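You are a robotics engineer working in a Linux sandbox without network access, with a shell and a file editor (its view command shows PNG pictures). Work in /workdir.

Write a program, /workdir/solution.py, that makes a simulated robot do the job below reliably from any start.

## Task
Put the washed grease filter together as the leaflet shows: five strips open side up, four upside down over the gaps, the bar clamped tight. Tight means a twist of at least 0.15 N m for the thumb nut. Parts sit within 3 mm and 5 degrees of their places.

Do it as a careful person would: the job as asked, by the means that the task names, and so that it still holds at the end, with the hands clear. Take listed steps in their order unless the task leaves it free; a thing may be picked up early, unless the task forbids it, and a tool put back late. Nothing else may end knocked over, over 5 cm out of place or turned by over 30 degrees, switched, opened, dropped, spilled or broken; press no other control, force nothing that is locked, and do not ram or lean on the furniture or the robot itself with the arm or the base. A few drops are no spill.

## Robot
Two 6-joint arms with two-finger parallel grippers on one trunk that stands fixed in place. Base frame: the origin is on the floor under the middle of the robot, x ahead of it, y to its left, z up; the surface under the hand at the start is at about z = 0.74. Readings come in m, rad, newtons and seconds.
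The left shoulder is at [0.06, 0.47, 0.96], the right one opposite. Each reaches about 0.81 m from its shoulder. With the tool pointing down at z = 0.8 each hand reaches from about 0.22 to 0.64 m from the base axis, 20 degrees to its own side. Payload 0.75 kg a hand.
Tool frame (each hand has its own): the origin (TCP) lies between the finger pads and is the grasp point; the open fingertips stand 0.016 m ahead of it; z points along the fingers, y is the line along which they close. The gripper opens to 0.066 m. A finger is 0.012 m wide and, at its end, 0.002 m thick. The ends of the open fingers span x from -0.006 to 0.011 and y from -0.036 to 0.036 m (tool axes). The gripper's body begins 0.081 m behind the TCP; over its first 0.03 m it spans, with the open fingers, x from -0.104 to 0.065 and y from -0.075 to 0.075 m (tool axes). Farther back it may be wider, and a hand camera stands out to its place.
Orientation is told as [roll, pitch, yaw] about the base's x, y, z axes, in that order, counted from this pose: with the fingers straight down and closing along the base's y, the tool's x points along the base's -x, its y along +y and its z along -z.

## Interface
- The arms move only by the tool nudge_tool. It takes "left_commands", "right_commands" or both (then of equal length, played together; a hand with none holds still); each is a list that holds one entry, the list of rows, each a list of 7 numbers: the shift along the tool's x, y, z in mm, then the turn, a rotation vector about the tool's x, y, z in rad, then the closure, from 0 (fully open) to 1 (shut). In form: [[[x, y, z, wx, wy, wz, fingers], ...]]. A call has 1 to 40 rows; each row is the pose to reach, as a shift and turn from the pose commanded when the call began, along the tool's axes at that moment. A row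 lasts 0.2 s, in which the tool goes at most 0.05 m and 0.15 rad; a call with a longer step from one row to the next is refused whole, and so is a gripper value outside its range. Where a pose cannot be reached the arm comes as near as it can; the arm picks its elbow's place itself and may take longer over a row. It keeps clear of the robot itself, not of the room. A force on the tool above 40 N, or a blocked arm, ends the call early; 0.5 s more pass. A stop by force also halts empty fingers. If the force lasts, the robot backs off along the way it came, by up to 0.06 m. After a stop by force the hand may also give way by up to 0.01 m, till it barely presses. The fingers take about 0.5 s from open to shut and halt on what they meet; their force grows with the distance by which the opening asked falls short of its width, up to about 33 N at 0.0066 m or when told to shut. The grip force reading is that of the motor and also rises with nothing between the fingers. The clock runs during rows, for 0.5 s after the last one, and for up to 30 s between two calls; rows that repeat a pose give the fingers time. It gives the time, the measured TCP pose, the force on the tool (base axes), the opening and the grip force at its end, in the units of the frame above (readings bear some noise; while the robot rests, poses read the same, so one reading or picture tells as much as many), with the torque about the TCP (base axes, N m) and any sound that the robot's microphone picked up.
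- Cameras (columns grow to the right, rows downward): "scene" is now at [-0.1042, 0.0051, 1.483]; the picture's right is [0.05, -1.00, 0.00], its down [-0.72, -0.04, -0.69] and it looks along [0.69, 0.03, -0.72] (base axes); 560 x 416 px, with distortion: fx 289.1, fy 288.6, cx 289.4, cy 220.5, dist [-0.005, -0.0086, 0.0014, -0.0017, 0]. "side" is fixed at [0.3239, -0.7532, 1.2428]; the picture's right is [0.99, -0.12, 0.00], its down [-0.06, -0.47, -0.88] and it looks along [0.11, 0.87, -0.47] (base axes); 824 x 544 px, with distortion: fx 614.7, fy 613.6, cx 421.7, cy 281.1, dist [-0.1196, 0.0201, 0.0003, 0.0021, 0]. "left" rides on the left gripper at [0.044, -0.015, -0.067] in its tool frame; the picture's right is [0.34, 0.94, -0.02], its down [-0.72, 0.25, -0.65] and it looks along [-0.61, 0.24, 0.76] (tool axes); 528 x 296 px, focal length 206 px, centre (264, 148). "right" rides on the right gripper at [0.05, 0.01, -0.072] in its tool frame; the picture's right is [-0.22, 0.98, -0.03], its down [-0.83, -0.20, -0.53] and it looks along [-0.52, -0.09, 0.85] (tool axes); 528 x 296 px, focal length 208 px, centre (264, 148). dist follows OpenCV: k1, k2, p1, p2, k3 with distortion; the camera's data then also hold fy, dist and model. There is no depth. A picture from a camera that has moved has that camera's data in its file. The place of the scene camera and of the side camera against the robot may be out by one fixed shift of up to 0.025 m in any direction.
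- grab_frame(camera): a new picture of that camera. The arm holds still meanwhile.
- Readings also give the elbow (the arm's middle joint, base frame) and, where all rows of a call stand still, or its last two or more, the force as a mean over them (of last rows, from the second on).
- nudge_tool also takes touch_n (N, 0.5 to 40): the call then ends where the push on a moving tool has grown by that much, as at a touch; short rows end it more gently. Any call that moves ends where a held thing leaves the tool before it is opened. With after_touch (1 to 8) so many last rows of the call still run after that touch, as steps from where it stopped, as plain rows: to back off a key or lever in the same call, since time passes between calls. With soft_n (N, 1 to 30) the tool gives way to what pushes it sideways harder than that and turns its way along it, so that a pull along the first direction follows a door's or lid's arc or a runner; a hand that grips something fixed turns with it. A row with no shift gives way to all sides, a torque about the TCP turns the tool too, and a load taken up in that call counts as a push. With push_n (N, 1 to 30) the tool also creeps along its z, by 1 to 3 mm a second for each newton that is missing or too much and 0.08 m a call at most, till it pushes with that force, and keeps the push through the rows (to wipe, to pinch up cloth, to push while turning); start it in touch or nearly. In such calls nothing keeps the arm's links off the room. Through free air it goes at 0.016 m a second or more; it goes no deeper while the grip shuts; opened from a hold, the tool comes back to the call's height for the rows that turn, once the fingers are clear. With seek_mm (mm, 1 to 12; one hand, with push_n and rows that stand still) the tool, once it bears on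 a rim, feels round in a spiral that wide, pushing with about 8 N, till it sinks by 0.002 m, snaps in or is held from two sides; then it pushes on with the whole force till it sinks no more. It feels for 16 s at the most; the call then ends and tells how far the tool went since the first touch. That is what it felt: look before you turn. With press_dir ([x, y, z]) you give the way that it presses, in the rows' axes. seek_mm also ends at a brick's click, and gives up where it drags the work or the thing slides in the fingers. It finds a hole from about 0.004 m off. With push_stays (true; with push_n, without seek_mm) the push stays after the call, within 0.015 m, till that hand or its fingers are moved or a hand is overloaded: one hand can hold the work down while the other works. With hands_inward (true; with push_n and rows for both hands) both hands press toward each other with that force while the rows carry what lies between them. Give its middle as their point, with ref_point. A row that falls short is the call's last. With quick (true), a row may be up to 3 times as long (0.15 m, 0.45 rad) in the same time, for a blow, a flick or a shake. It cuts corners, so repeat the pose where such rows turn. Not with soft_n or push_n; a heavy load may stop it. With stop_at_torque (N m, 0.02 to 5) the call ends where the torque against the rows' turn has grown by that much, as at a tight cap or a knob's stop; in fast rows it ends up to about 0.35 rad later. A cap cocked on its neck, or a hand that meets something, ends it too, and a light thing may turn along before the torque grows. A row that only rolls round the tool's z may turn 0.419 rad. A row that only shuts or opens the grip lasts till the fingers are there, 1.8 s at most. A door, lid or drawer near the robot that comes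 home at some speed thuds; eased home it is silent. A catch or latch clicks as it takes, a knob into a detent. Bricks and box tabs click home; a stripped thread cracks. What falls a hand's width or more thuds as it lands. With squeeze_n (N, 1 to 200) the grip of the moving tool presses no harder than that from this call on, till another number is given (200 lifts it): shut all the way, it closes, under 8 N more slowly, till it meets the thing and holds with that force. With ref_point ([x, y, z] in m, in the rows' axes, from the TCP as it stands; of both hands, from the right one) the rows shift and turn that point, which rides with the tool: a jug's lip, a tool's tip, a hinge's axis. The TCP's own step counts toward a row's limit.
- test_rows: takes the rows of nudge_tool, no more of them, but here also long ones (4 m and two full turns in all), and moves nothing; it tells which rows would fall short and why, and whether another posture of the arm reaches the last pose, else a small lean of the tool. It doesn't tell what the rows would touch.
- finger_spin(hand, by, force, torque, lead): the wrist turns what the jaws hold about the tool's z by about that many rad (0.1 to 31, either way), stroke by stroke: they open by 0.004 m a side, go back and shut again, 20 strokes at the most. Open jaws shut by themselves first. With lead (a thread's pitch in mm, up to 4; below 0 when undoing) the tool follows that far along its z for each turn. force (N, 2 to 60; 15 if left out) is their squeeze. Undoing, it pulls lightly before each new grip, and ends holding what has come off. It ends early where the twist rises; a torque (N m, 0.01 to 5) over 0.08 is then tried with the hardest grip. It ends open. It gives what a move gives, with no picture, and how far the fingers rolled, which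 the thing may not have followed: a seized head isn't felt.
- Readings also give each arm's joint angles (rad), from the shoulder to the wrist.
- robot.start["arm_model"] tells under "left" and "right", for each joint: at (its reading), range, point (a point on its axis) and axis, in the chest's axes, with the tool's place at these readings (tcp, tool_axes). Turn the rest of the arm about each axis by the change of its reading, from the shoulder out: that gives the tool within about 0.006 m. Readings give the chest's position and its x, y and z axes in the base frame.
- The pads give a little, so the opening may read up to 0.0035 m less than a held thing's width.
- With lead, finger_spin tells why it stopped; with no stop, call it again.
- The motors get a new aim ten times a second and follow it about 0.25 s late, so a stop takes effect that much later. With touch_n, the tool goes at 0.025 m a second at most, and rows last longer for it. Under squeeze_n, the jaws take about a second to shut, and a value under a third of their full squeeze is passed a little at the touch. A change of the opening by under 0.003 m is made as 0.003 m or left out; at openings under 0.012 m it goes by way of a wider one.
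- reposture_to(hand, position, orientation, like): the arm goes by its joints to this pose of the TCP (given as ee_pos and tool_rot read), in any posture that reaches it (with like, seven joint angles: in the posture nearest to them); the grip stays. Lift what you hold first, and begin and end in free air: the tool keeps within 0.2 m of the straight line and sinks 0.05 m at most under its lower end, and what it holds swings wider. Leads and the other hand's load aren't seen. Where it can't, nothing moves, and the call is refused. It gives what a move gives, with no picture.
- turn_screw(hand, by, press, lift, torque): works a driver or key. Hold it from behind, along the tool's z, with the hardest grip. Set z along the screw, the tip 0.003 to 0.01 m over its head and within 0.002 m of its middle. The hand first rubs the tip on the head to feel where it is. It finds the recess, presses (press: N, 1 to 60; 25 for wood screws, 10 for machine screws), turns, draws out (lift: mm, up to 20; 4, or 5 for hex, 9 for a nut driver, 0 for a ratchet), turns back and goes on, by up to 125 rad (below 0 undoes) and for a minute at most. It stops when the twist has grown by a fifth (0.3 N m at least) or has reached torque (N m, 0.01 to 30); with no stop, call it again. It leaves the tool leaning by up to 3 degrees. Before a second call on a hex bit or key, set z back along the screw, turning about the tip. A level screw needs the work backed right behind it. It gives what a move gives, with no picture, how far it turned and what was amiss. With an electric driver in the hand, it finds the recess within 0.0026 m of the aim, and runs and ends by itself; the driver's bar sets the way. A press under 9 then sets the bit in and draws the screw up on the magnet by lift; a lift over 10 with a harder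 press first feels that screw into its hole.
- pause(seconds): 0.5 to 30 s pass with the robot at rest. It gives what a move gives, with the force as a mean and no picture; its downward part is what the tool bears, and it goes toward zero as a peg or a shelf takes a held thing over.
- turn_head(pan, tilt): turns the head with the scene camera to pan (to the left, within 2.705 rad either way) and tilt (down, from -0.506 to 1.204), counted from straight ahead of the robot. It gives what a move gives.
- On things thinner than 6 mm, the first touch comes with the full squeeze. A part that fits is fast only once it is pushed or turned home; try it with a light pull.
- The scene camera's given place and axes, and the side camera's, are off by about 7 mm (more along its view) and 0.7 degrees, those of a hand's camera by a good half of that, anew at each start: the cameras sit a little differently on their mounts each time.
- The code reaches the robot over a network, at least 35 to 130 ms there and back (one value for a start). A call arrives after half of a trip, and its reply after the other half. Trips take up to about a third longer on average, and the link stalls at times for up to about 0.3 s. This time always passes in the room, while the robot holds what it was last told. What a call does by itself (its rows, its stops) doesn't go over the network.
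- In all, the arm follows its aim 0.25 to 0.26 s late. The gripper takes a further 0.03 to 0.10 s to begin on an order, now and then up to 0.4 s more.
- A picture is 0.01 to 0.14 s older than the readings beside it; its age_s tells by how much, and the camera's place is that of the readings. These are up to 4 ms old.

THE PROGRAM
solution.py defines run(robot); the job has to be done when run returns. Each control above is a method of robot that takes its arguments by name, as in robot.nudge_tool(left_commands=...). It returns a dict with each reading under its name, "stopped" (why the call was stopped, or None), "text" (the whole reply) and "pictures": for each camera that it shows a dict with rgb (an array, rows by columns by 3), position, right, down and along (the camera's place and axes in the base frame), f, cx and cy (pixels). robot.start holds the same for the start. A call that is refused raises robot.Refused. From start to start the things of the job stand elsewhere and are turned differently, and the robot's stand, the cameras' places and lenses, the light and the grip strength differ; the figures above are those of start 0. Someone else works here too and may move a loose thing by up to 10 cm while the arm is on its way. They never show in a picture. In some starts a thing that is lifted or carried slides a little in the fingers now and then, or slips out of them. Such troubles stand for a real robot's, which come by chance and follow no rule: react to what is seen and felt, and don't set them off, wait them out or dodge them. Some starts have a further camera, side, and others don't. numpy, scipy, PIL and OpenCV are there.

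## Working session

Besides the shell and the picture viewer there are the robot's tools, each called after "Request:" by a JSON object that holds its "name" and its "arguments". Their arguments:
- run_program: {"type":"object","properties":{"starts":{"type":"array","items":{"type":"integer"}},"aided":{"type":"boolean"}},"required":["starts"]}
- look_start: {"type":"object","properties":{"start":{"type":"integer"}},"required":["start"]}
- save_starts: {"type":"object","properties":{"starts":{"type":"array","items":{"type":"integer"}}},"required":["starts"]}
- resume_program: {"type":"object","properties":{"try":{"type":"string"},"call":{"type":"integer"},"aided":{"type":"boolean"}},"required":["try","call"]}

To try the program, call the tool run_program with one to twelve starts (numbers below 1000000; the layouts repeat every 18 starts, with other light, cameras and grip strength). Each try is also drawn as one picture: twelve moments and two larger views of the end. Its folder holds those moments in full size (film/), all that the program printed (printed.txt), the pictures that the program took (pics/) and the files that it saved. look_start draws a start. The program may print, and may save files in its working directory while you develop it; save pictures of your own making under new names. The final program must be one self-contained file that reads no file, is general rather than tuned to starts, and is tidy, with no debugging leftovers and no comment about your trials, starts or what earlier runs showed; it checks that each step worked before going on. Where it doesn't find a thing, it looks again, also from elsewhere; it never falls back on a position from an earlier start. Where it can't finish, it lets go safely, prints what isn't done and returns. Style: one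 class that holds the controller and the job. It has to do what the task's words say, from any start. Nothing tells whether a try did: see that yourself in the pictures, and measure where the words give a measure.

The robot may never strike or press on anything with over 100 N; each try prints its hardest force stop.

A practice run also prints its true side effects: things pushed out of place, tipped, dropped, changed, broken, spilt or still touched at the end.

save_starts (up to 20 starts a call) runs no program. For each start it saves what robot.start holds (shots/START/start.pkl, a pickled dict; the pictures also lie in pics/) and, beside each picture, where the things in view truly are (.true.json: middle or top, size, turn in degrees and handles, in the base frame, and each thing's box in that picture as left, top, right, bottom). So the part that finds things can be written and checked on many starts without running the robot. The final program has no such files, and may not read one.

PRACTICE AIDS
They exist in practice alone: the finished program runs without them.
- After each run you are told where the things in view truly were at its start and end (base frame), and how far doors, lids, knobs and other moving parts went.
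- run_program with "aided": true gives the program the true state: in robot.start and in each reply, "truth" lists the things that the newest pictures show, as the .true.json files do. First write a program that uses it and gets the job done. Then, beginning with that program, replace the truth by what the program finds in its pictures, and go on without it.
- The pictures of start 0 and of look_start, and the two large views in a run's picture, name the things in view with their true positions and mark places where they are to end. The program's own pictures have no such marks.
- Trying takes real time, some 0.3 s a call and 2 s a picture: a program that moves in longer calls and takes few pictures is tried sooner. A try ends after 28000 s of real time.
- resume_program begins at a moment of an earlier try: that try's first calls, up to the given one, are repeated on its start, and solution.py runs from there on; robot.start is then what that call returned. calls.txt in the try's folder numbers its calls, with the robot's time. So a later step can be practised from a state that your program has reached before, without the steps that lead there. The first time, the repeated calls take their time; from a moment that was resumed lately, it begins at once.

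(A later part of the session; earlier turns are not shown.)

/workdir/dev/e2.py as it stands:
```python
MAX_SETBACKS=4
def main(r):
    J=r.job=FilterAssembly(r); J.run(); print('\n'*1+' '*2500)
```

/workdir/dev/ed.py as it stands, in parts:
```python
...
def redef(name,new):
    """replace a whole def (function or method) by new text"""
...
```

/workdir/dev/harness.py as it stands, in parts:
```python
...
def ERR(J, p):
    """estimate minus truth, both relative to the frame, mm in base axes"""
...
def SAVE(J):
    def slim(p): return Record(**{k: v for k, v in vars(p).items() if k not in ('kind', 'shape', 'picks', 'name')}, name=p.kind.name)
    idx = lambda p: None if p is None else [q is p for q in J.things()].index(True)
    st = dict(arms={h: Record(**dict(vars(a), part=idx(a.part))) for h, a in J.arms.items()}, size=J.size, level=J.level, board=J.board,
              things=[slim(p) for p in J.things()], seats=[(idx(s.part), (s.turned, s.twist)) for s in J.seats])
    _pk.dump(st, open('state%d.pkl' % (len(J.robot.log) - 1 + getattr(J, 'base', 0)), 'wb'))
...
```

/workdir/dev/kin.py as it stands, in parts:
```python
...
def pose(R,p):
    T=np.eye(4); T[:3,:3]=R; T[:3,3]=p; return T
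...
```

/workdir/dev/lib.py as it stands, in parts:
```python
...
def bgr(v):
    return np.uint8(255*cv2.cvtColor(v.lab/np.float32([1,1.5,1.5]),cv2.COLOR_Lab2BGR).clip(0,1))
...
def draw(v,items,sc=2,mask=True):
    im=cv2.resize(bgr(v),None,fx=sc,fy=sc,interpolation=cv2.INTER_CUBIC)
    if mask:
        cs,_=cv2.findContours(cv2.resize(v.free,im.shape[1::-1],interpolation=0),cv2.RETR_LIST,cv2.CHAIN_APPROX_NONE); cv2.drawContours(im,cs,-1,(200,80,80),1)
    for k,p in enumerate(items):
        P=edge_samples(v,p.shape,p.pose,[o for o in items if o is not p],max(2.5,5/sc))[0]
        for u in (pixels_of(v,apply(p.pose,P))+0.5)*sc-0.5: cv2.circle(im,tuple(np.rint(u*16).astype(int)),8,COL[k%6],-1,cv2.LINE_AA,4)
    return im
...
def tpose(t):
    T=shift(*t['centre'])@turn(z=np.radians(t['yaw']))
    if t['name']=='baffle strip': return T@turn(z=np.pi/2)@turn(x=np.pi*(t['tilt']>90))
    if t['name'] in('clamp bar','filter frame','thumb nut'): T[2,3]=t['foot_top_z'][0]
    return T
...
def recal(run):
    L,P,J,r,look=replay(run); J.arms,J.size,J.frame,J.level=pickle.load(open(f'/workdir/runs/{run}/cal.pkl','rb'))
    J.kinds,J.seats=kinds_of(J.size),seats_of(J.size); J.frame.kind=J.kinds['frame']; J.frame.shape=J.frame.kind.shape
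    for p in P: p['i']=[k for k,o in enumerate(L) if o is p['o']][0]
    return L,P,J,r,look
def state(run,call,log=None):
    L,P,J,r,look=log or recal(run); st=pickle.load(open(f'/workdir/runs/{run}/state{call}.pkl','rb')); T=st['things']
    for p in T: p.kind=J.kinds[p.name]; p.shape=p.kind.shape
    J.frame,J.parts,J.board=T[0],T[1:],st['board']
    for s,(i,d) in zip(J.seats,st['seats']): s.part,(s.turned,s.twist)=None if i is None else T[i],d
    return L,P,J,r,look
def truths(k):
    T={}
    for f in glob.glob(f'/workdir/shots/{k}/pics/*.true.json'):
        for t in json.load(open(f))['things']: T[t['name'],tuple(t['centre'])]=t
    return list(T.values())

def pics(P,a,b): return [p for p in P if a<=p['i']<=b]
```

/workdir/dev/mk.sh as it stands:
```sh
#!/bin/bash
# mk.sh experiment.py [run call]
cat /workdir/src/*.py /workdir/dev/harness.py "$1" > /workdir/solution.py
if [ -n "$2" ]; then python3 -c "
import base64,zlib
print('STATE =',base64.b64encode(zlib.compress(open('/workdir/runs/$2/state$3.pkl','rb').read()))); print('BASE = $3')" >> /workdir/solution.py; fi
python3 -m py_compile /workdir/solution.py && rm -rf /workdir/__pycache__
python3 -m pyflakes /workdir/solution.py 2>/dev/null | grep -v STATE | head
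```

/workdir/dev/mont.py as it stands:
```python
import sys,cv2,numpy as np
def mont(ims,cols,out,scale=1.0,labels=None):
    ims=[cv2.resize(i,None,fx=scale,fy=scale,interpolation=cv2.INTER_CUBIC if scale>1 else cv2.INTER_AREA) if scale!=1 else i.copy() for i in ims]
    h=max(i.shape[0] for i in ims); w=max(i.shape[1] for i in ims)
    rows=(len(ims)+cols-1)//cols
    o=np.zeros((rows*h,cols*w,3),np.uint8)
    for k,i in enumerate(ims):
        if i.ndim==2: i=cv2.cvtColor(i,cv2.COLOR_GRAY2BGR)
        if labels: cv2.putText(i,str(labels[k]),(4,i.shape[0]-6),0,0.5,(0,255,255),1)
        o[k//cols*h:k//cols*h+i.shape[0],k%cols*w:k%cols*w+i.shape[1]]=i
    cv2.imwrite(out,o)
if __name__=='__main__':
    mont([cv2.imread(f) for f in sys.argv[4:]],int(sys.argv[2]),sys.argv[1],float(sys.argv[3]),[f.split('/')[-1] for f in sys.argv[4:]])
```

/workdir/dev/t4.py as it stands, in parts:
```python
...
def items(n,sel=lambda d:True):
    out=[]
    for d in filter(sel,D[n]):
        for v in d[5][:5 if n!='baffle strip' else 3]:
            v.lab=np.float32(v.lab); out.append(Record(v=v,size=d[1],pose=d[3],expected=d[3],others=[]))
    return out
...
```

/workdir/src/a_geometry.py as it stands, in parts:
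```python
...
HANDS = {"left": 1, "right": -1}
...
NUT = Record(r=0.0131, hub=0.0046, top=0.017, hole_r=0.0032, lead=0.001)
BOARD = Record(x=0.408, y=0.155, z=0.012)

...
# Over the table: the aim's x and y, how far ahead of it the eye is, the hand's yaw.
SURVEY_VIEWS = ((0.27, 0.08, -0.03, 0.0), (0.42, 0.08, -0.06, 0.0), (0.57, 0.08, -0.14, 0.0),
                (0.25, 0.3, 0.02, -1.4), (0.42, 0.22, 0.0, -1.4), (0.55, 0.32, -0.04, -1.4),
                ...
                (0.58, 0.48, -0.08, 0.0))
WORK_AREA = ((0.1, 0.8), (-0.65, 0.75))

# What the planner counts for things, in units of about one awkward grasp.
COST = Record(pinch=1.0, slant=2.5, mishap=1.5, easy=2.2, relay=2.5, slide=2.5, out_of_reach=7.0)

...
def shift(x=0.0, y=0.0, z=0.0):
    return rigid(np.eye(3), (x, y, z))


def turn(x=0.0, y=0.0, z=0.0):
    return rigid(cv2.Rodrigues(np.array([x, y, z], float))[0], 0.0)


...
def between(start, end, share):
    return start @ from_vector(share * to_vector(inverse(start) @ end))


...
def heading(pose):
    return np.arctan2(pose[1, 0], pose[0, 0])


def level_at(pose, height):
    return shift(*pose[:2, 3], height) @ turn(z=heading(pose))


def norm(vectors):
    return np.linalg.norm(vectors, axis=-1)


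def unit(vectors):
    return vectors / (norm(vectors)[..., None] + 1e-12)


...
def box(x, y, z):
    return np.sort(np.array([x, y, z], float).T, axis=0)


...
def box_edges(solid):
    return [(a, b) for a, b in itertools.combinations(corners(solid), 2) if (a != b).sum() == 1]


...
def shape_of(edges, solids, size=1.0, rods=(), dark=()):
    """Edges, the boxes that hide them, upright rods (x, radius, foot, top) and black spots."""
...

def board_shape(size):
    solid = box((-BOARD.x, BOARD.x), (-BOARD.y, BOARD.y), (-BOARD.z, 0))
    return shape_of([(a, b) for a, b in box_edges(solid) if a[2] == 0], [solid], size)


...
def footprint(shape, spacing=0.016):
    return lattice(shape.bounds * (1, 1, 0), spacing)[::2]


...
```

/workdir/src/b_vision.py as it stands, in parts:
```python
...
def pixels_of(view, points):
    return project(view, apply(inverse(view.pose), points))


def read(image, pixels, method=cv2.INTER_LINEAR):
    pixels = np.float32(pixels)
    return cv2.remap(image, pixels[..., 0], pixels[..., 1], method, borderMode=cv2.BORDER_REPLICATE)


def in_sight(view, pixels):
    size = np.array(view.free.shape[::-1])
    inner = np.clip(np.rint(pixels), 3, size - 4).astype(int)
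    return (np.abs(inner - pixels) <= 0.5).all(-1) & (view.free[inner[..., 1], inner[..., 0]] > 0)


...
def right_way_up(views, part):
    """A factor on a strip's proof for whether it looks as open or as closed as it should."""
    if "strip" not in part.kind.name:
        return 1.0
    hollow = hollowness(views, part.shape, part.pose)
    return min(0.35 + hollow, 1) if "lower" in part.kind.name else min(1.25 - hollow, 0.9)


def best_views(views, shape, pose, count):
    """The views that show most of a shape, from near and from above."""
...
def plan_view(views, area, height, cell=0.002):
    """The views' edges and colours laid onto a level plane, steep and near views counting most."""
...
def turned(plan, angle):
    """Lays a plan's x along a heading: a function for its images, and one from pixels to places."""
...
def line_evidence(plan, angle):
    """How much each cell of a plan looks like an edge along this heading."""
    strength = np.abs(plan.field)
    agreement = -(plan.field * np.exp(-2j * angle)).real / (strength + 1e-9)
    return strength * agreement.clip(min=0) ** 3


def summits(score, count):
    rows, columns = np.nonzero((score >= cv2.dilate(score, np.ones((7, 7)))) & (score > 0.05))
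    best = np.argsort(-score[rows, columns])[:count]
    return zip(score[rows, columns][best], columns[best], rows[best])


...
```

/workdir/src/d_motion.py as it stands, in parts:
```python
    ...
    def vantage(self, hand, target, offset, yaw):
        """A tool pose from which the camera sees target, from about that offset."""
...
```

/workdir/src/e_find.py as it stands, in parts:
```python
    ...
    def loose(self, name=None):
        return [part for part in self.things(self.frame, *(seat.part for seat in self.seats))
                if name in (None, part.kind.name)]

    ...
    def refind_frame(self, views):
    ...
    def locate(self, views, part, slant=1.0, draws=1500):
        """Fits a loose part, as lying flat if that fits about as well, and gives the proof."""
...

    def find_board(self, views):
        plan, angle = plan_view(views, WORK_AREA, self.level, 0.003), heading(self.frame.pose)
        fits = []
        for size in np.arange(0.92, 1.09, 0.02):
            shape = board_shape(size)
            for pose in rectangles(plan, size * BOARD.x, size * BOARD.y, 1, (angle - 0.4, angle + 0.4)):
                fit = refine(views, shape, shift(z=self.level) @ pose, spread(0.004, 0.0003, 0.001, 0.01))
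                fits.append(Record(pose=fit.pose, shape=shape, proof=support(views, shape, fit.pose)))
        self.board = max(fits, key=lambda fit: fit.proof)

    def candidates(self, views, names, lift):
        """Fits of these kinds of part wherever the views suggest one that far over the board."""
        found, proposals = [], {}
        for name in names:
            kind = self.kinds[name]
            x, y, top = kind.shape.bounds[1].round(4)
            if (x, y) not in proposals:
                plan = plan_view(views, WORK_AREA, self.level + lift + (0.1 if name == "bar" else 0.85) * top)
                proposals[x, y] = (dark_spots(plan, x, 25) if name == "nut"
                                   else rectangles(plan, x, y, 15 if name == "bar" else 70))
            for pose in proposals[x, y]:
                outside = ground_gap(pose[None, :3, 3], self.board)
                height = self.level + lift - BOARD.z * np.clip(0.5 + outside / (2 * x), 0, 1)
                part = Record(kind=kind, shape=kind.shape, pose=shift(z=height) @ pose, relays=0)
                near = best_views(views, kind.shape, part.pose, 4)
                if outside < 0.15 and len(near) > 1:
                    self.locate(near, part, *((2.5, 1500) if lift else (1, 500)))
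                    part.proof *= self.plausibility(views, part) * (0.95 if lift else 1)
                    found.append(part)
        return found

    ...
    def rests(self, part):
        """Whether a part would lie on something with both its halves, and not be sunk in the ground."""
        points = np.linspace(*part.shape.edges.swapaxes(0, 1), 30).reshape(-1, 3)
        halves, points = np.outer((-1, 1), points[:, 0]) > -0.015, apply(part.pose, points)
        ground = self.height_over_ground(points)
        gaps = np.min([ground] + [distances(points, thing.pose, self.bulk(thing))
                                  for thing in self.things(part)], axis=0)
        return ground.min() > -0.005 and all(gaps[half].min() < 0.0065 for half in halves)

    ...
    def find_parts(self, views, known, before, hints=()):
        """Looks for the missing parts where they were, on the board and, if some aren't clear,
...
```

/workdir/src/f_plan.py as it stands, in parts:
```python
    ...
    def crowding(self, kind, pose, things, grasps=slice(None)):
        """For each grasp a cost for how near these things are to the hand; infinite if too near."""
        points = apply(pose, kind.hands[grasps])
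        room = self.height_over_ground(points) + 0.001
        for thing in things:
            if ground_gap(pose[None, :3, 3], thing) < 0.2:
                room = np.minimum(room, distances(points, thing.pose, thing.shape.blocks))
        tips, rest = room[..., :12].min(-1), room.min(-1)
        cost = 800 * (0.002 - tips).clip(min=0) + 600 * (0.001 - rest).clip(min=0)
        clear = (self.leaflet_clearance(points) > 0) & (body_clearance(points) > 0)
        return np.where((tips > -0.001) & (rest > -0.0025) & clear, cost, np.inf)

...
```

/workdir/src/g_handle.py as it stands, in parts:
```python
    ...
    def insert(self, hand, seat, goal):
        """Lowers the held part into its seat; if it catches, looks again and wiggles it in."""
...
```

```bash
cd /workdir && export OMP_NUM_THREADS=1 && python3 - <<'E'
import sys; sys.path.insert(0,'dev'); from ed import *
sub("cost = 800 * (0.002 - tips).clip(min=0) + 600 * (0.001 - rest).clip(min=0)","cost = 900 * (0.002 - tips).clip(min=0) + 1100 * (0.001 - rest).clip(min=0)")
sub("out_of_reach=7.0","out_of_reach=8.0")
E
cat > dev/t8.py <<'E'
from lib import *
exec(open('harness.py').read().split('_NAMES =')[1].split('def SAVE')[0].join(['_NAMES =','']))
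for run,call,a,b in (('017_start4',103,50,104),('017_start2',330,330,382),('017_start2',385,385,436)):
    if run=='017_start4': call=min(int(f.split('state')[1][:-4]) for f in glob.glob(f'../runs/{run}/state*'))
    L,P,J,r,look=state(run,call); ps=pics(P,a,b)[-20:]; V=[look(p) for p in ps]; r.truth=[t for p in ps for t in p['o']['truth']]
    for p in J.parts: p.relays=0
    before=J.loose() if call>200 else []
    J.parts=[s.part for s in J.seats if s.part]; J.refind_frame(V); t0=time.time()
    J.find_parts(V,J.parts,before); print(time.time()-t0,*['%s %.2f %s' % (p.kind.name[0], p.proof, ERR(J, p)) for p in J.loose()], sep='\n   ')
E
cd dev; (python3 t9.py 2 7 11 15 > /tmp/a.txt 2>&1 & python3 t8.py > /tmp/b.txt 2>&1; wait); cat /tmp/a.txt /tmp/b.txt
```

```text
2 [0.47 0.09] 8s lL0.0 lL0.0 lL0.3 lL1.1 lL2.1 uR1.6 (uR7.0) uL2.2 SLIDEL[-10   0] uR0.4 uR1.6 bR0.8 nR0.0 nL0.0
7 [0.44 0.14] 11s lL0.0 lL0.1 lL1.0 lL1.0 lL1.1 (uR1.4) uR3.3 SLIDEL[-12   4] uR0.2 uR0.8 SLIDER[-8  0] uR0.3 bR0.6 nR0.0 nL0.0
11 [0.47 0.07] 10s lL0.0 lL0.0 lL0.4 lL1.0 lL1.8 uR1.0 (uR3.6) uL1.0 (uR3.6) uL1.6 (uR5.6) uL1.6 bL0.0 nL0.0 SLIDEL[10  2] nL0.0
15 [0.46 0.1 ] 7s lL0.0 lL0.0 lL1.0 lL1.1 lL1.5 uR1.7 (uR1.8) uL0.3 SLIDER[-10   4] uR0.0 uR0.8 bL0.2 nR0.0 nL0.0
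   refind [0.65 0.65 0.26 0.29 0.22 0.19 0.19]
   frame 0.65 1286 [-0.  0. -0.]
39.091782093048096
   l 0.83 err [ 1.6  1.3 -0.1] tilt 0/0
   l 0.83 err [ 2.9  1.  -0.1] tilt 0/0
   l 0.83 err [ 4.1  2.5 -0.1] tilt 0/0
   l 0.83 err [ 1.7  1.2 -0.1] tilt 0/0
   u 0.78 err [  3.8   0.1 -12.2] tilt 0/0
   b 0.77 err [-0.   1.3 -0.3] tilt 0/0
   n 0.77 err [-3.1  2.   0.1] tilt 0/0
   u 0.72 err [ 63.9 133.7 -14.5] tilt 2/180
   n 0.65 err [4.4 0.7 0.2] tilt 0/0
   u 0.82 err [-2.1 -0.1 -0.1] tilt 0/180
   l 0.68 err [-2.3 -0.2 14.6] tilt 2/180
   u 0.82 err [-2.6 -0.5 -0.2] tilt 0/180
   refind [0.57 0.57 0.32 0.28 0.31 0.26 0.31]
   frame 0.57 1064 [ 0.1 -0.   0.1]
38.341896057128906
   n 0.75 err [-2.   1.  -0.6] tilt 0/0
   b 0.72 err [-0.  -1.8 -1. ] tilt 0/0
   n 0.65 err [-0.7  0.4 -0.6] tilt 0/0
   u 0.63 err [-5.4  6.5 14.5] tilt 22/0
   u 0.63 err [ -2.2  -7.5 -23.9] tilt 0/180
   u 0.61 err [-3.8 15.7  9.9] tilt 30/0
   refind [0.58 0.58 0.38 0.31 0.31 0.26 0.31]
   frame 0.58 1055 [ 0. -0.  0.]
16.59860634803772
   n 0.79 err [-2.1  0.9 -0.6] tilt 0/0
   b 0.72 err [ 0.5 -1.8 -1. ] tilt 0/0
   n 0.66 err [-0.5  0.6 -0.6] tilt 0/0
   u 0.74 err [-1.4  0.8 -0.9] tilt 0/180
   u 0.72 err [ 0.9 -0.7 -0.9] tilt 0/180
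   u 0.70 err [-3.3 -1.2 -0.9] tilt 0/180
```

```bash
cd /workdir && export OMP_NUM_THREADS=1 && python3 - <<'E'
import sys; sys.path.insert(0,'dev'); from ed import *
sub("points = np.linspace(*part.shape.edges.swapaxes(0, 1), 30).reshape(-1, 3)","points = footprint(part.shape, 0.005) * (0.6 if part.kind.name == \"nut\" else 1)")
E
cd dev; cat >> t8.py <<'E'
    if run=='017_start4':
        t=[t for t in r.truth if abs(t['centre'][0]-0.366)<0.003][0]; k=J.kinds['lower strip']; p=Record(kind=k,shape=k.shape,pose=level_at(tpose(t),J.level)); J.parts=[]
        near=best_views(V,p.shape,p.pose,4); print(J.locate(near,p),ERR(J,p),right_way_up(V,p),J.board.pose,J.board.shape.bounds)
        mont([draw(v,[p,J.board],1) for v in near],2,'../v/a.png')
E
python3 t8.py
```

```text
   refind [0.65 0.65 0.26 0.29 0.22 0.19 0.19]
   frame 0.65 1286 [-0.  0. -0.]
38.63189888000488
   l 0.83 err [ 1.6  1.3 -0.1] tilt 0/0
   l 0.83 err [ 2.9  1.  -0.1] tilt 0/0
   l 0.83 err [ 4.1  2.5 -0.1] tilt 0/0
   l 0.83 err [ 1.7  1.2 -0.1] tilt 0/0
   u 0.82 err [-2.1 -0.1 -0.1] tilt 0/180
   u 0.82 err [-2.6 -0.5 -0.2] tilt 0/180
   u 0.82 err [-2.7  0.6 -0.1] tilt 0/180
   u 0.78 err [  3.8   0.1 -12.2] tilt 0/0
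   b 0.77 err [-0.   1.3 -0.3] tilt 0/0
   n 0.77 err [-3.1  2.   0.1] tilt 0/0
   l 0.68 err [-2.3 -0.2 14.6] tilt 2/180
   n 0.65 err [4.4 0.7 0.2] tilt 0/0
0.8643740158260634 err [3.6 1.3 7.5] tilt 1/0 0.85 [[-0.14 -0.99  0.    0.41]
 [ 0.99 -0.14 -0.    0.11]
 [ 0.    0.    1.    0.76]
 [ 0.    0.    0.    1.  ]] [[-0.41 -0.15  0.  ]
 [ 0.41  0.15  0.  ]]
   refind [0.57 0.57 0.32 0.28 0.31 0.26 0.31]
   frame 0.57 1064 [ 0.1 -0.   0.1]
21.304092168807983
   u 0.79 err [-1.4  0.7 -0.9] tilt 0/180
   n 0.75 err [-2.   1.  -0.6] tilt 0/0
   u 0.73 err [-3.  -1.5 -0.9] tilt 0/180
   u 0.73 err [ 0.9 -0.6 -0.9] tilt 0/180
   b 0.72 err [-0.  -1.8 -1. ] tilt 0/0
   n 0.65 err [-0.7  0.4 -0.6] tilt 0/0
   refind [0.58 0.58 0.38 0.31 0.31 0.26 0.31]
   frame 0.58 1055 [ 0. -0.  0.]
16.347997426986694
   n 0.79 err [-2.1  0.9 -0.6] tilt 0/0
   u 0.74 err [-1.4  0.8 -0.9] tilt 0/180
   u 0.72 err [ 0.9 -0.7 -0.9] tilt 0/180
   b 0.72 err [ 0.5 -1.8 -1. ] tilt 0/0
   u 0.70 err [-3.3 -1.2 -0.9] tilt 0/180
   n 0.66 err [-0.5  0.6 -0.6] tilt 0/0
```

View /workdir/v/a.png

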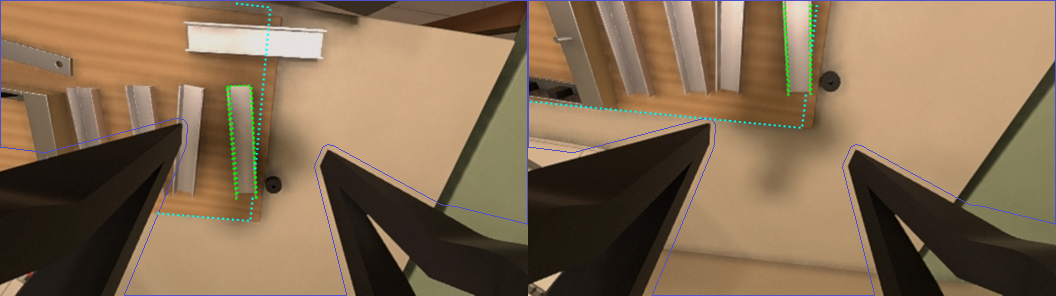

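```bash
cd /workdir/dev && export OMP_NUM_THREADS=1 && cat > t11.py <<'E'
from lib import *
import lib
pts=[]
for k in range(18):
    T=truths(k); b=[t for t in T if 'board' in t['name']][0]; f=[t for t in T if 'frame' in t['name']][0]
    print(b['size'],round(f['size'][0]/.2924,3),end='; ')
    pts+=[t['centre'] for t in T if t['name'] in('baffle strip','thumb nut','clamp bar')]
pts=np.array(pts); print('\n',pts.min(0),pts.max(0))
L,P,J,r,look=recal('017_start4'); P=[p for p in P if p['cam']!='scene']
base={h:look([p for p in P[20:40] if p['cam']==h][0]) for h in HANDS}
def cover(S):
    V=[]
    for h,s in HANDS.items():
        for x,y,a,b,yaw in S:
            p=J.vantage(h,np.array([x,s*y,J.level]),(a,s*b,0.3),s*yaw)
            if p is None: print('none',x,y); continue
            v=Record(**vars(base[h])); v.pose=p@J.arms[h].mount; V.append(v)
    for x in np.arange(0.7,0.14,-0.07):
        row=[]
        for y in np.arange(0.7,-0.65,-0.1):
            q=np.array([[x,y,J.level]]); W=[v.pose[:3,3]-q[0] for v in V if in_sight(v,pixels_of(v,q))[0]]
            W=np.array(sorted(W,key=lambda w:-w[2]/norm(w)**2)[:4]).reshape(-1,3); d=W[:,:2]/W[:,2:]
            row.append('%d/%02d'%(len(W),min(99,100*np.sqrt(max(0,np.linalg.eigvalsh(np.cov(d.T))[0]))) if len(W)>1 else 0))
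        print('%.2f'%x,*row)
cover([(x,y,a,0,w) for x,y,a,w in ((0.27, 0.08, -0.03, 0.0), (0.42, 0.08, -0.06, 0.0), (0.57, 0.08, -0.14, 0.0),(0.25, 0.3, 0.02, -1.4), (0.42, 0.22, 0.0, -1.4), (0.55, 0.32, -0.04, -1.4),(0.42, 0.42, 0.0, -1.4), (0.26, 0.5, 0.0, 0.0), (0.42, 0.5, -0.06, 0.0),(0.58, 0.48, -0.08, 0.0))])
print()
cover([(x,y,a,0,w) for x,y,a,w in ((0.27, 0.08, -0.03, 0.0), (0.42, 0.08, -0.06, 0.0), (0.57, 0.08, -0.14, 0.0),(0.25, 0.3, 0.02, -1.4), (0.42, 0.22, 0.0, -1.4), (0.55, 0.32, -0.04, -1.4),(0.42, 0.42, 0.0, -1.4), (0.24, 0.42, 0.02, 0.0), (0.38, 0.34, -0.03, 0.0),(0.58, 0.44, -0.08, 0.0),(0.32,0.6,0.0,0.0),(0.47,0.56,-0.04,0.0),(0.66,0.28,-0.12,0.0))])
E
python3 t11.py
```

```text
[0.814, 0.315, 0.012] 0.899; [0.792, 0.297, 0.012] 0.958; [0.798, 0.318, 0.011] 0.992; [0.788, 0.302, 0.012] 0.886; [0.833, 0.304, 0.012] 0.964; [0.83, 0.316, 0.011] 0.923; [0.809, 0.302, 0.011] 0.923; [0.81, 0.318, 0.011] 0.923; [0.803, 0.299, 0.011] 0.882; [0.792, 0.296, 0.012] 0.917; [0.792, 0.298, 0.012] 0.975; [0.839, 0.3, 0.012] 0.985; [0.81, 0.301, 0.012] 0.992; [0.808, 0.316, 0.011] 0.958; [0.804, 0.316, 0.012] 0.988; [0.817, 0.317, 0.012] 1.016; [0.797, 0.306, 0.011] 0.923; [0.829, 0.309, 0.011] 0.899; 
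 [ 0.23 -0.41  0.74] [0.66 0.59 0.78]
0.70 2/00 3/23 4/19 4/16 4/09 4/09 4/16 4/12 4/15 4/09 4/17 4/16 4/11 4/19
0.63 2/00 3/01 4/11 4/16 4/09 4/08 4/15 4/12 4/15 4/16 4/09 4/25 4/11 4/11
0.56 2/00 3/01 4/11 4/21 4/15 4/14 4/08 4/12 4/08 4/16 4/15 4/34 4/11 3/01
0.49 2/00 3/01 4/21 4/24 4/14 4/08 4/08 4/27 4/07 4/08 4/14 4/23 4/24 4/32
0.42 1/00 2/00 2/00 4/19 4/30 4/12 4/23 4/23 4/23 4/18 4/26 4/19 4/21 2/00
0.35 2/00 2/00 3/16 4/24 4/35 4/27 4/18 4/21 4/18 4/27 3/07 4/22 3/16 2/00
0.28 1/00 1/00 1/00 3/29 4/24 4/24 4/24 4/05 4/05 4/24 4/16 4/24 2/00 1/00
0.21 1/00 1/00 1/00 2/00 3/14 4/25 4/25 2/00 4/25 2/00 3/14 1/00 1/00 1/00

0.70 4/13 4/22 4/11 4/11 4/12 4/09 4/07 4/18 4/07 4/09 4/24 4/11 4/11 4/12
0.63 2/00 4/13 4/11 4/11 4/12 4/09 4/07 4/12 4/07 4/08 4/12 4/12 4/11 4/12
0.56 3/08 4/29 4/11 4/11 4/15 4/08 4/08 4/12 4/08 4/16 4/15 4/22 4/11 4/13
0.49 4/26 4/29 4/25 4/20 4/21 4/08 4/08 4/27 4/07 4/08 4/21 4/20 4/20 4/29
0.42 3/18 3/18 3/19 4/17 4/16 4/21 4/23 4/23 4/23 4/21 4/21 4/17 4/20 4/21
0.35 2/00 2/00 4/14 4/17 4/32 4/18 4/18 4/21 4/18 4/18 4/12 4/17 4/14 2/00
0.28 2/00 3/15 3/15 3/25 4/21 4/27 4/24 4/05 4/02 4/27 4/16 4/21 4/14 3/15
0.21 1/00 1/00 1/00 3/25 4/21 4/25 4/25 2/00 4/25 2/00 4/21 2/00 1/00 1/00
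```

```bash
cd /workdir && export OMP_NUM_THREADS=1 && python3 - <<'E'
import sys,re; sys.path.insert(0,'dev'); from ed import *
s=open('src/a_geometry.py').read(); a=s.index('SURVEY_VIEWS = '); b=s.index('WORK_AREA')
s=s[:a]+'''SURVEY_VIEWS = ((0.25, 0.1, 0.03, 0.0), (0.42, 0.08, -0.06, 0.0), (0.57, 0.08, -0.14, 0.0),
                (0.25, 0.3, 0.02, -1.4), (0.42, 0.22, 0.0, -1.4), (0.55, 0.32, -0.04, -1.4),
                (0.42, 0.42, 0.0, -1.4), (0.24, 0.42, 0.02, 0.0), (0.38, 0.34, -0.03, 0.0),
                (0.58, 0.44, -0.08, 0.0), (0.23, 0.57, 0.1, 0.0), (0.45, 0.57, -0.04, 0.0),
                (0.66, 0.28, -0.12, 0.0))
'''+s[b:]
open('src/a_geometry.py','w').write(s)
redef('board_shape','''
def board_shape(x, y):
    solid = box((-x, x), (-y, y), (-BOARD.z, 0))
    return shape_of(box_edges(solid), [solid])
''')
redef('find_board','''
    def find_board(self, views):
        """Finds the board's two long sides, and then its ends between them."""
        plan, fits = plan_view(views, WORK_AREA, self.level), []
        for angle in heading(self.frame.pose) + np.arange(-0.4, 0.4, 0.004):
            profile = turned(plan, angle)[0](line_evidence(plan, angle)).sum(1)
            fits.append((*best_pair(profile, 2 * BOARD.y / plan.cell), angle))
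        _, near, far, angle = max(fits)
        warp, place = turned(plan, angle)
        profile = warp(line_evidence(plan, angle + np.pi / 2))[near:far].sum(0)
        _, first, last = best_pair(profile, 2 * BOARD.x / plan.cell)
        self.board = Record(pose=shift(*place((first + last) / 2, (near + far) / 2), self.level) @ turn(z=angle),
                            shape=board_shape((last - first) * plan.cell / 2, (far - near) * plan.cell / 2))
''')
sub("def summits(score, count):",'''def best_pair(profile, spacing):
    """The strength and the places of the two strongest peaks that are about so far apart."""
    profile, places = np.convolve(profile, (1, 2, 1), "same"), np.arange(len(profile))
    strength = np.outer(profile, profile) * (np.abs((places - places[:, None]) / spacing - 1) < 0.07)
    return strength.max(), *np.unravel_index(strength.argmax(), strength.shape)


def summits(score, count):''')
sub("if outside < 0.15 and len(near) > 1:","if outside < 0.15 and near:")
E
cat > dev/t8.py <<'E'
from lib import *
for k in (1,2,3,4,5,8):
    L,P,J,r,look=recal(f'017_start{k}'); P=[p for p in P if p['cam']!='scene']; V=[look(p) for p in P[20:40]]
    t0=time.time(); J.find_board(V); b=[t for t in truths(k) if 'board' in t['name']][0]
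    print(k,'%.1f'%(time.time()-t0),(J.board.pose[:2,3]-b['centre'][:2])*1000,(2*J.board.shape.bounds[1,:2]-b['size'][:2])*1000,np.degrees(heading(J.board.pose))-180-b['yaw'])
E
cd dev; python3 t8.py; cd ..; sed -i 's/MAX_SETBACKS=4/MAX_SETBACKS=5/' dev/e2.py; dev/mk.sh dev/e2.py
```

```text
1 2.1 [-16.12   7.9 ] [ 0. 33.] 0.0023096054814146783
2 2.0 [-1.47  1.73] [-2. -2.] 0.5971136065791143
3 2.0 [5.43 2.  ] [-2.  0.] 0.34983029237602636
4 2.0 [ 3.33 -3.63] [-1. -2.] -0.17107261967659326
5 2.1 [-3.77 -2.9 ] [ 0. -2.] -0.42846142266915876
8 2.0 [-1.23 -1.21] [-1. -1.] 0.24078202654273184
```

```bash
cd /workdir && export OMP_NUM_THREADS=1 && python3 - <<'E'
import sys,re; sys.path.insert(0,'dev'); from ed import *
redef('best_pair','''
def best_pair(evidence, colour, spacing):
    """The strength and the rows of two edges about so far apart, with opposite steps in colour."""
    rows, shades = np.arange(len(evidence)), colour.mean(1)
    steps = unit(np.roll(shades, 4, 0) - np.roll(shades, -4, 0))
    steps *= np.convolve(evidence.sum(1), (1, 2, 1), "same")[:, None]
    strength = -steps @ steps.T * (np.abs((rows - rows[:, None]) / spacing - 1) < 0.06)
    return strength.max(), *np.unravel_index(strength.argmax(), strength.shape)
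''')
sub('''            profile = turned(plan, angle)[0](line_evidence(plan, angle)).sum(1)
            fits.append((*best_pair(profile, 2 * BOARD.y / plan.cell), angle))''','''            warp, _ = turned(plan, angle)
            fits.append((*best_pair(warp(line_evidence(plan, angle)), warp(plan.colour),
                                    2 * BOARD.y / plan.cell), angle))''')
sub('''        profile = warp(line_evidence(plan, angle + np.pi / 2))[near:far].sum(0)
        _, first, last = best_pair(profile, 2 * BOARD.x / plan.cell)''','''        _, first, last = best_pair(warp(line_evidence(plan, angle + np.pi / 2))[near:far].T,
                                   warp(plan.colour)[near:far].swapaxes(0, 1), 2 * BOARD.x / plan.cell)''')
sub("BOARD = Record(x=0.408, y=0.155, z=0.012)","BOARD = Record(x=0.407, y=0.1535, z=0.0117)")
E
cd dev; python3 t8.py; cd ..; dev/mk.sh dev/e2.py
```

```text
1 4.0 [-33.29   9.86] [-2. -1.] -0.22687351257090427
2 3.6 [-1.53  2.73] [ 0. -2.] 0.5971136065791143
3 3.8 [5.43 2.  ] [-2.  0.] 0.34983029237602636
4 3.9 [ 2.74 -4.6 ] [-1. -2.] -0.4002557377289264
5 4.0 [-3.71 -1.91] [ 2. -2.] -0.42846142266915876
8 3.8 [-1.34 -0.22] [ 1. -1.] 0.24078202654273184
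```

```bash
cd /workdir/dev && export OMP_NUM_THREADS=1 && cat > t12.py <<'E'
from lib import *
L,P,J,r,look=recal(f'017_start1'); P=[p for p in P if p['cam']!='scene']; V=[look(p) for p in P[20:40]]
pl=plan_view(V,WORK_AREA,J.level); a=bgr(Record(lab=pl.colour)); b=cv2.cvtColor(np.uint8(255*np.abs(pl.field)),cv2.COLOR_GRAY2BGR)
cv2.imwrite('../v/a.png',np.hstack([a,b]))
E
python3 t12.py
```

```text
(no output)
```

View /workdir/v/a.png

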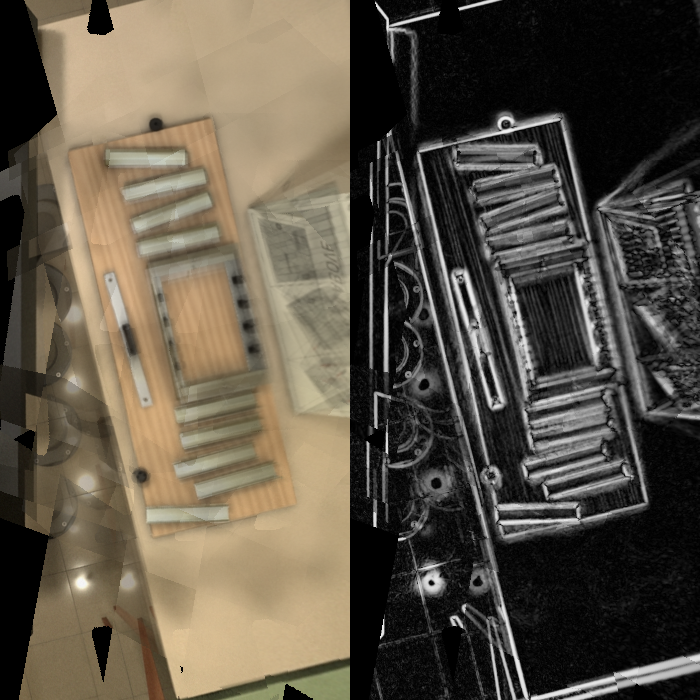

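```bash
cd /workdir && export OMP_NUM_THREADS=1 && python3 - <<'E'
import sys,re; sys.path.insert(0,'dev'); from ed import *
redef('best_pair','''
def best_pair(evidence, unlike, spacing):
    """The strength and the rows of two edges about so far apart, with the sought hue between."""
    rows = np.arange(len(evidence))
    steps = evidence * (np.roll(unlike, 5, 0) - np.roll(unlike, -5, 0))
    steps = np.convolve(steps.sum(1), (1, 2, 1), "same")
    strength = np.outer(steps.clip(min=0), -steps) * (np.abs((rows - rows[:, None]) / spacing - 1) < 0.06)
    return strength.max(), *np.unravel_index(strength.argmax(), strength.shape)
''')
redef('find_board','''
    def find_board(self, views):
        """Finds the board's long sides and then its ends. Its hue shows through the empty frame."""
        plan, fits = plan_view(views, WORK_AREA, self.level), []
        hue = plan.colour[..., 1:] / (plan.colour[..., :1] + 16)
        column, row = np.int32((self.frame.pose[:2, 3] - plan.corner) / plan.cell)
        unlike = norm(hue - np.median(hue[row - 20:row + 20, column - 20:column + 20], (0, 1)))
        unlike = unlike.clip(max=np.median(unlike))
        for angle in heading(self.frame.pose) + np.arange(-0.4, 0.4, 0.004):
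            warp, _ = turned(plan, angle)
            sides = best_pair(warp(line_evidence(plan, angle)), warp(unlike), 2 * BOARD.y / plan.cell)
            fits.append((*sides, angle))
        _, near, far, angle = max(fits)
        warp, place = turned(plan, angle)
        _, first, last = best_pair(warp(line_evidence(plan, angle + np.pi / 2))[near:far].T,
                                   warp(unlike)[near:far].T, 2 * BOARD.x / plan.cell)
        pose = shift(*place((first + last) / 2, (near + far) / 2), self.level) @ turn(z=angle)
        shape = board_shape((last - first) * plan.cell / 2, (far - near) * plan.cell / 2)
        self.board = Record(pose=pose, shape=shape)
''')
E
cd dev; python3 t8.py; cd ..; dev/mk.sh dev/e2.py
```

```text
1 2.7 [-166.55   40.38] [-26.   1.] 1.6065914318477326
2 2.6 [0.37 1.78] [ 0. -2.] 0.8262967246314474
3 2.6 [ -0.57 270.92] [46. 22.] 1.2665627645853448
4 2.5 [ 4.32 -3.49] [-1.  0.] -0.17107261967659326
5 2.5 [-3.77 -2.9 ] [ 0. -2.] -0.42846142266915876
8 2.6 [-72.44 265.58] [27.  3.] 1.3866976168043692
```

```bash
cd /workdir/dev && export OMP_NUM_THREADS=1 && cat > t12.py <<'E'
from lib import *
o=[]
for k in (1,3,8,2):
    L,P,J,r,look=recal(f'017_start{k}'); P=[p for p in P if p['cam']!='scene']; V=[look(p) for p in P[20:40]]
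    print(J.frame.pose[:2,3])
E
python3 t12.py; sed -i 's/    t0=time.time(); J.find_board(V)/    J.frame.pose=level_at(tpose([t for t in truths(k) if "frame" in t["name"]][0])@turn(z=np.pi),J.level); t0=time.time(); J.find_board(V)/' t8.py; python3 t8.py
```

```text
[ 0.43 -0.19]
[ 0.43 -0.06]
[0.25 0.24]
[0.48 0.1 ]
1 2.6 [2.52 2.77] [ 0. -3.] 0.4583662361046805
2 2.5 [-0.44  1.81] [-2. -2.] 0.5416337638953479
3 2.5 [5.44 2.03] [-2.  0.] 0.37509870831398473
4 2.5 [ 4.14 -3.59] [-1. -2.] -0.020619465319697383
5 2.5 [-3.72 -2.9 ] [0. 0.] -0.3957181736336821
8 2.6 [-2.23 -1.32] [-1. -1.] 0.22918311805233316
```

Request:
{"name": "run_program", "arguments": {"starts": [2,3,4,5,8,7,13,15,10], "aided": true}}

```text
start 2: the program ran to its end; ended at 2517 s after 1441 calls; force stops 0; side effects: none; picture: runs/019_start2/film.png
truly, at the start (base frame, m): filter frame middle [0.475, 0.09, 0.769], turned -86.0 degrees; baffle strip middle [0.439, 0.268, 0.754], turned -90.0 degrees; baffle strip middle [0.298, 0.388, 0.754], turned 159.0 degrees; baffle strip middle [0.432, 0.354, 0.754], turned -80.0 degrees; baffle strip middle [0.44, 0.413, 0.754], turned 93.0 degrees; baffle strip middle [0.468, 0.488, 0.754], turned -72.0 degrees; baffle strip middle [0.479, -0.077, 0.754], turned -83.0 degrees; baffle strip middle [0.488, -0.142, 0.754], turned -86.0 degrees; baffle strip middle [0.487, -0.202, 0.754], turned -80.0 degrees; baffle strip middle [0.495, -0.261, 0.754], turned -84.0 degrees; clamp bar middle [0.349, 0.023, 0.759], turned -82.0 degrees; thumb nut middle [0.569, 0.279, 0.754], turned -172.0 degrees; thumb nut middle [0.379, -0.191, 0.754], turned 55.0 degrees; filter parts board middle [0.43, 0.087, 0.74], turned -87.0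 degrees
truly, at the end (base frame, m): filter frame middle [0.491, -0.002, 0.769], turned -80.0 degrees; baffle strip middle [0.484, 0.046, 0.757], turned -80.0 degrees; baffle strip middle [0.475, 0.095, 0.757], turned -80.0 degrees; baffle strip middle [0.492, -0.002, 0.757], turned -80.0 degrees; baffle strip middle [0.501, -0.051, 0.757], turned 100.0 degrees; baffle strip middle [0.509, -0.1, 0.757], turned 100.0 degrees; baffle strip middle [0.479, 0.071, 0.765], turned -80.0 degrees; baffle strip middle [0.505, -0.074, 0.765], turned -80.0 degrees; baffle strip middle [0.497, -0.026, 0.765], turned -80.0 degrees; baffle strip middle [0.488, 0.021, 0.765], turned -80.0 degrees; clamp bar middle [0.492, -0.002, 0.788], turned -80.0 degrees; thumb nut middle [0.469, 0.126, 0.788], turned -50.0 degrees; thumb nut middle [0.514, -0.131, 0.788], turned -156.0 degrees
                                                                                                                                                                                                                                                                                                                                                                                                                                                                                                                                                                                                                                                                                                                                                                                                                                                                                                                                                                                                                                                                                                                                                                                                                                                                                                                                                                                                                                                                                                                                                                          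                                                                                                                                                                                                                                                                                                                                                                                                                                                                                                                                                                                                                                                                                                                                                                                                                                                                                                                                                                        
calls 1442 pics 412 real 2779 cpu 245 robot 2517

start 3: the program ran to its end; ended at 1907 s after 1118 calls; force stops 0; side effects: none; picture: runs/019_start3/film.png
truly, at the start (base frame, m): filter frame middle [0.527, 0.021, 0.772], turned -98.0 degrees; baffle strip middle [0.546, 0.199, 0.758], turned 86.0 degrees; baffle strip middle [0.558, 0.246, 0.758], turned 83.0 degrees; baffle strip middle [0.417, 0.282, 0.758], turned -9.0 degrees; baffle strip middle [0.584, 0.341, 0.758], turned 135.0 degrees; baffle strip middle [0.519, 0.453, 0.754], turned 29.0 degrees; baffle strip middle [0.506, -0.133, 0.758], turned -100.0 degrees; baffle strip middle [0.49, -0.192, 0.758], turned -105.0 degrees; baffle strip middle [0.517, -0.252, 0.758], turned -97.0 degrees; baffle strip middle [0.468, -0.301, 0.758], turned -111.0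 degrees; clamp bar middle [0.399, 0.029, 0.763], turned 84.0 degrees; thumb nut middle [0.365, 0.129, 0.758], turned 39.0 degrees; thumb nut middle [0.442, -0.37, 0.749], turned 139.0 degrees; filter parts board middle [0.504, 0.031, 0.744], turned -97.0 degrees; leaflet middle [0.772, -0.062, 0.871], turned -93.0 degrees
truly, at the end (base frame, m): filter frame middle [0.478, -0.272, 0.772], turned 116.0 degrees; baffle strip middle [0.498, -0.311, 0.761], turned -64.0 degrees; baffle strip middle [0.517, -0.351, 0.761], turned -64.0 degrees; baffle strip middle [0.478, -0.271, 0.761], turned 116.0 degrees; baffle strip middle [0.459, -0.232, 0.761], turned -64.0 degrees; baffle strip middle [0.439, -0.192, 0.761], turned 116.0 degrees; baffle strip middle [0.507, -0.33, 0.768], turned -64.0 degrees; baffle strip middle [0.449, -0.212, 0.768], turned 117.0 degrees; baffle strip middle [0.469, -0.253, 0.768], turned 116.0 degrees; baffle strip middle [0.488, -0.29, 0.768], turned 116.0 degrees; clamp bar middle [0.479, -0.271, 0.788], turned -64.0 degrees; thumb nut middle [0.35, 0.14, 0.75], turned 97.0 degrees; thumb nut middle [0.427, -0.167, 0.788], turned -12.0 degrees
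                                                                                                                                                                                                                                                                                                                                                                                                                                                                                                                                                                                                                                                                                                                                                                                                                                                                                                                                                                                                                                                                                                                                                                                                                                                                                                                                                                                                                                                                                                                                                                                                                                                                                                                                                                                                                                                                                                                                                                                                                                                                                                                                                                                                                                                                                                                                                                                                                                                                                                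                                                  
calls 1119 pics 349 real 2039 cpu 179 robot 1907

start 4: the program ran to its end; ended at 2216 s after 1135 calls; force stops 0; side effects: none; picture: runs/019_start4/film.png
truly, at the start (base frame, m): filter frame middle [0.451, 0.121, 0.781], turned -85.0 degrees; baffle strip middle [0.42, 0.296, 0.766], turned 99.0 degrees; baffle strip middle [0.399, 0.371, 0.766], turned 102.0 degrees; baffle strip middle [0.385, 0.425, 0.766], turned 93.0 degrees; baffle strip middle [0.232, 0.486, 0.766], turned -169.0 degrees; baffle strip middle [0.366, 0.501, 0.766], turned 106.0 degrees; baffle strip middle [0.472, -0.056, 0.766], turned 97.0 degrees; baffle strip middle [0.461, -0.123, 0.766], turned 95.0 degrees; baffle strip middle [0.481, -0.173, 0.766], turned 98.0 degrees; baffle strip middle [0.494, -0.241, 0.766], turned 109.0 degrees; clamp bar middle [0.313, 0.126, 0.771], turned 88.0 degrees; thumb nut middle [0.422, 0.56, 0.754], turned 107.0 degrees; thumb nut middle [0.307, -0.176, 0.766], turned -25.0 degrees; filter parts board middle [0.408, 0.122, 0.752], turned -82.0 degrees
truly, at the end (base frame, m): filter frame middle [0.458, -0.051, 0.781], turned -87.0 degrees; baffle strip middle [0.455, -0.002, 0.769], turned 94.0 degrees; baffle strip middle [0.459, -0.05, 0.769], turned 94.0 degrees; baffle strip middle [0.462, -0.098, 0.769], turned 93.0 degrees; baffle strip middle [0.465, -0.146, 0.769], turned -87.0 degrees; baffle strip middle [0.452, 0.046, 0.769], turned 93.0 degrees; baffle strip middle [0.463, -0.124, 0.777], turned -87.0 degrees; baffle strip middle [0.46, -0.076, 0.777], turned 94.0 degrees; baffle strip middle [0.457, -0.028, 0.777], turned 93.0 degrees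; baffle strip middle [0.454, 0.023, 0.777], turned 95.0 degrees; clamp bar middle [0.458, -0.052, 0.799], turned 94.0 degrees; thumb nut middle [0.45, 0.076, 0.799], turned -123.0 degrees; thumb nut middle [0.466, -0.177, 0.799], turned 150.0 degrees
                                                                                                                                                                                                                                                                                                                                                                                                                                                                                                                                                                                                                                                                                                                                                                                                                                                                                                                                                                                                                                                                                                                                                                                                                                                                                                                                                                                                                                                                                                                                                                                                                                                                                                                                                                                                                                                                                                                                                                                                                                                                                                                                                                                                                                    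                                                                                                                                                                                                                                                                                                              
calls 1136 pics 328 real 2455 cpu 257 robot 2216

start 5: the program ran to its end; ended at 1072 s after 560 calls; force stops 0; side effects: none; picture: runs/019_start5/film.png
truly, at the start (base frame, m): filter frame middle [0.498, -0.045, 0.764], turned -95.0 degrees; baffle strip middle [0.505, 0.132, 0.75], turned 87.0 degrees; baffle strip middle [0.52, 0.185, 0.75], turned 82.0 degrees; baffle strip middle [0.525, 0.237, 0.75], turned 81.0 degrees; baffle strip middle [0.501, 0.304, 0.75], turned -91.0 degrees; baffle strip middle [0.493, 0.357, 0.75], turned -88.0 degrees; baffle strip middle [0.468, -0.206, 0.75], turned -101.0 degrees; baffle strip middle [0.501, -0.283, 0.75], turned -94.0 degrees; baffle strip middle [0.494, -0.346, 0.75], turned -102.0 degrees; baffle strip middle [0.458, -0.396, 0.75], turned -110.0 degrees; clamp bar middle [0.352, -0.033, 0.755], turned 100.0 degrees; thumb nut middle [0.391, 0.304, 0.75], turned 60.0 degrees; thumb nut middle [0.326, -0.395, 0.75], turned 109.0 degrees; filter parts board middle [0.466, -0.044, 0.736], turned -93.0 degrees
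truly, at the end (base frame, m): filter frame middle [0.504, -0.029, 0.764], turned -96.0 degrees; baffle strip middle [0.51, 0.017, 0.753], turned 84.0 degrees; baffle strip middle [0.462, 0.175, 0.75], turned 82.0 degrees; baffle strip middle [0.514, 0.063, 0.753], turned 84.0 degrees; baffle strip middle [0.505, -0.029, 0.753], turned -96.0 degrees; baffle strip middle [0.377, -0.009, 0.75], turned 175.0 degrees; baffle strip middle [0.468, -0.206, 0.75], turned -101.0 degrees; baffle strip middle [0.501, -0.283, 0.75], turned -94.0 degrees; baffle strip middle [0.494, -0.346, 0.75], turned -102.0 degrees; baffle strip middle [0.458, -0.396, 0.75], turned -110.0 degrees; clamp bar middle [0.337, -0.029, 0.755], turned 85.0 degrees; thumb nut middle [0.391, 0.304, 0.75], turned 60.0 degrees; thumb nut middle [0.326, -0.395, 0.75], turned 109.0 degrees
                                                                                                                                                                                                                                                                                                                                                                                                                                                                                                                                                                                                                                                                                                                                                                                                                                                                                                                                                                                                                                                                                                                                                                                                                                                                                                                                                                                                                                                                                                                                                                                            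                                                                                                                                                                                                                                                                                                                                                                                                                                                                                                                                                                                                                                                                                                                                                                                                                                                                                                                                                       
calls 561 pics 205 real 1240 cpu 287 robot 1072

start 8: the program ran to its end; ended at 2402 s after 1391 calls; force stops 0; side effects: none; picture: runs/019_start8/film.png
truly, at the start (base frame, m): filter frame middle [0.463, 0.013, 0.778], turned -84.0 degrees; baffle strip middle [0.444, 0.187, 0.764], turned 89.0 degrees; baffle strip middle [0.445, 0.241, 0.764], turned 96.0 degrees; baffle strip middle [0.446, 0.298, 0.764], turned 105.0 degrees; baffle strip middle [0.415, 0.355, 0.764], turned 96.0 degrees; baffle strip middle [0.392, 0.449, 0.76], turned 58.0 degrees; baffle strip middle [0.481, -0.16, 0.764], turned 101.0 degrees; baffle strip middle [0.48, -0.212, 0.764], turned 101.0 degrees; baffle strip middle [0.518, -0.257, 0.764], turned 94.0 degrees; baffle strip middle [0.517, -0.316, 0.764], turned 97.0 degrees; clamp bar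 middle [0.319, -0.009, 0.769], turned -86.0 degrees; thumb nut middle [0.283, 0.27, 0.764], turned -48.0 degrees; thumb nut middle [0.49, -0.409, 0.753], turned -174.0 degrees; filter parts board middle [0.442, 0.016, 0.751], turned -84.0 degrees; leaflet middle [0.757, -0.018, 0.878], turned -88.0 degrees
truly, at the end (base frame, m): filter frame middle [0.36, -0.09, 0.778], turned -143.0 degrees; baffle strip middle [0.396, -0.064, 0.767], turned 37.0 degrees; baffle strip middle [0.361, -0.091, 0.767], turned 37.0 degrees; baffle strip middle [0.431, -0.037, 0.767], turned 37.0 degrees; baffle strip middle [0.326, -0.117, 0.767], turned 37.0 degrees; baffle strip middle [0.29, -0.143, 0.767], turned -143.0 degrees; baffle strip middle [0.308, -0.13, 0.775], turned 38.0 degrees; baffle strip middle [0.344, -0.103, 0.775], turned 38.0 degrees; baffle strip middle [0.378, -0.077, 0.775], turned 38.0 degrees; baffle strip middle [0.413, -0.051, 0.775], turned 39.0 degrees; clamp bar middle [0.361, -0.09, 0.795], turned -143.0 degrees; thumb nut middle [0.283, 0.27, 0.764], turned -48.0 degrees; thumb nut middle [0.267, -0.16, 0.795], turned -45.0 degrees
                                                                                                                                                                                                                                                                                                                                                                                                                                                                                                                                                                                                                                                                                                                                                                                                                                                                                                                                                                                                                                                                                                                                                                                                                                                                     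                                                                                                                                                                                                                                                                                                                                                                                                                                                                                                                                                                                                                                                                                                                                                                                                                                                                                                                                                                                                                                                                                                                                                                                                                                                                             
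calls 1392 pics 379 real 2618 cpu 248 robot 2402

start 7: the program ran to its end; ended at 1075 s after 510 calls; force stops 0; side effects: none; picture: runs/019_start7/film.png
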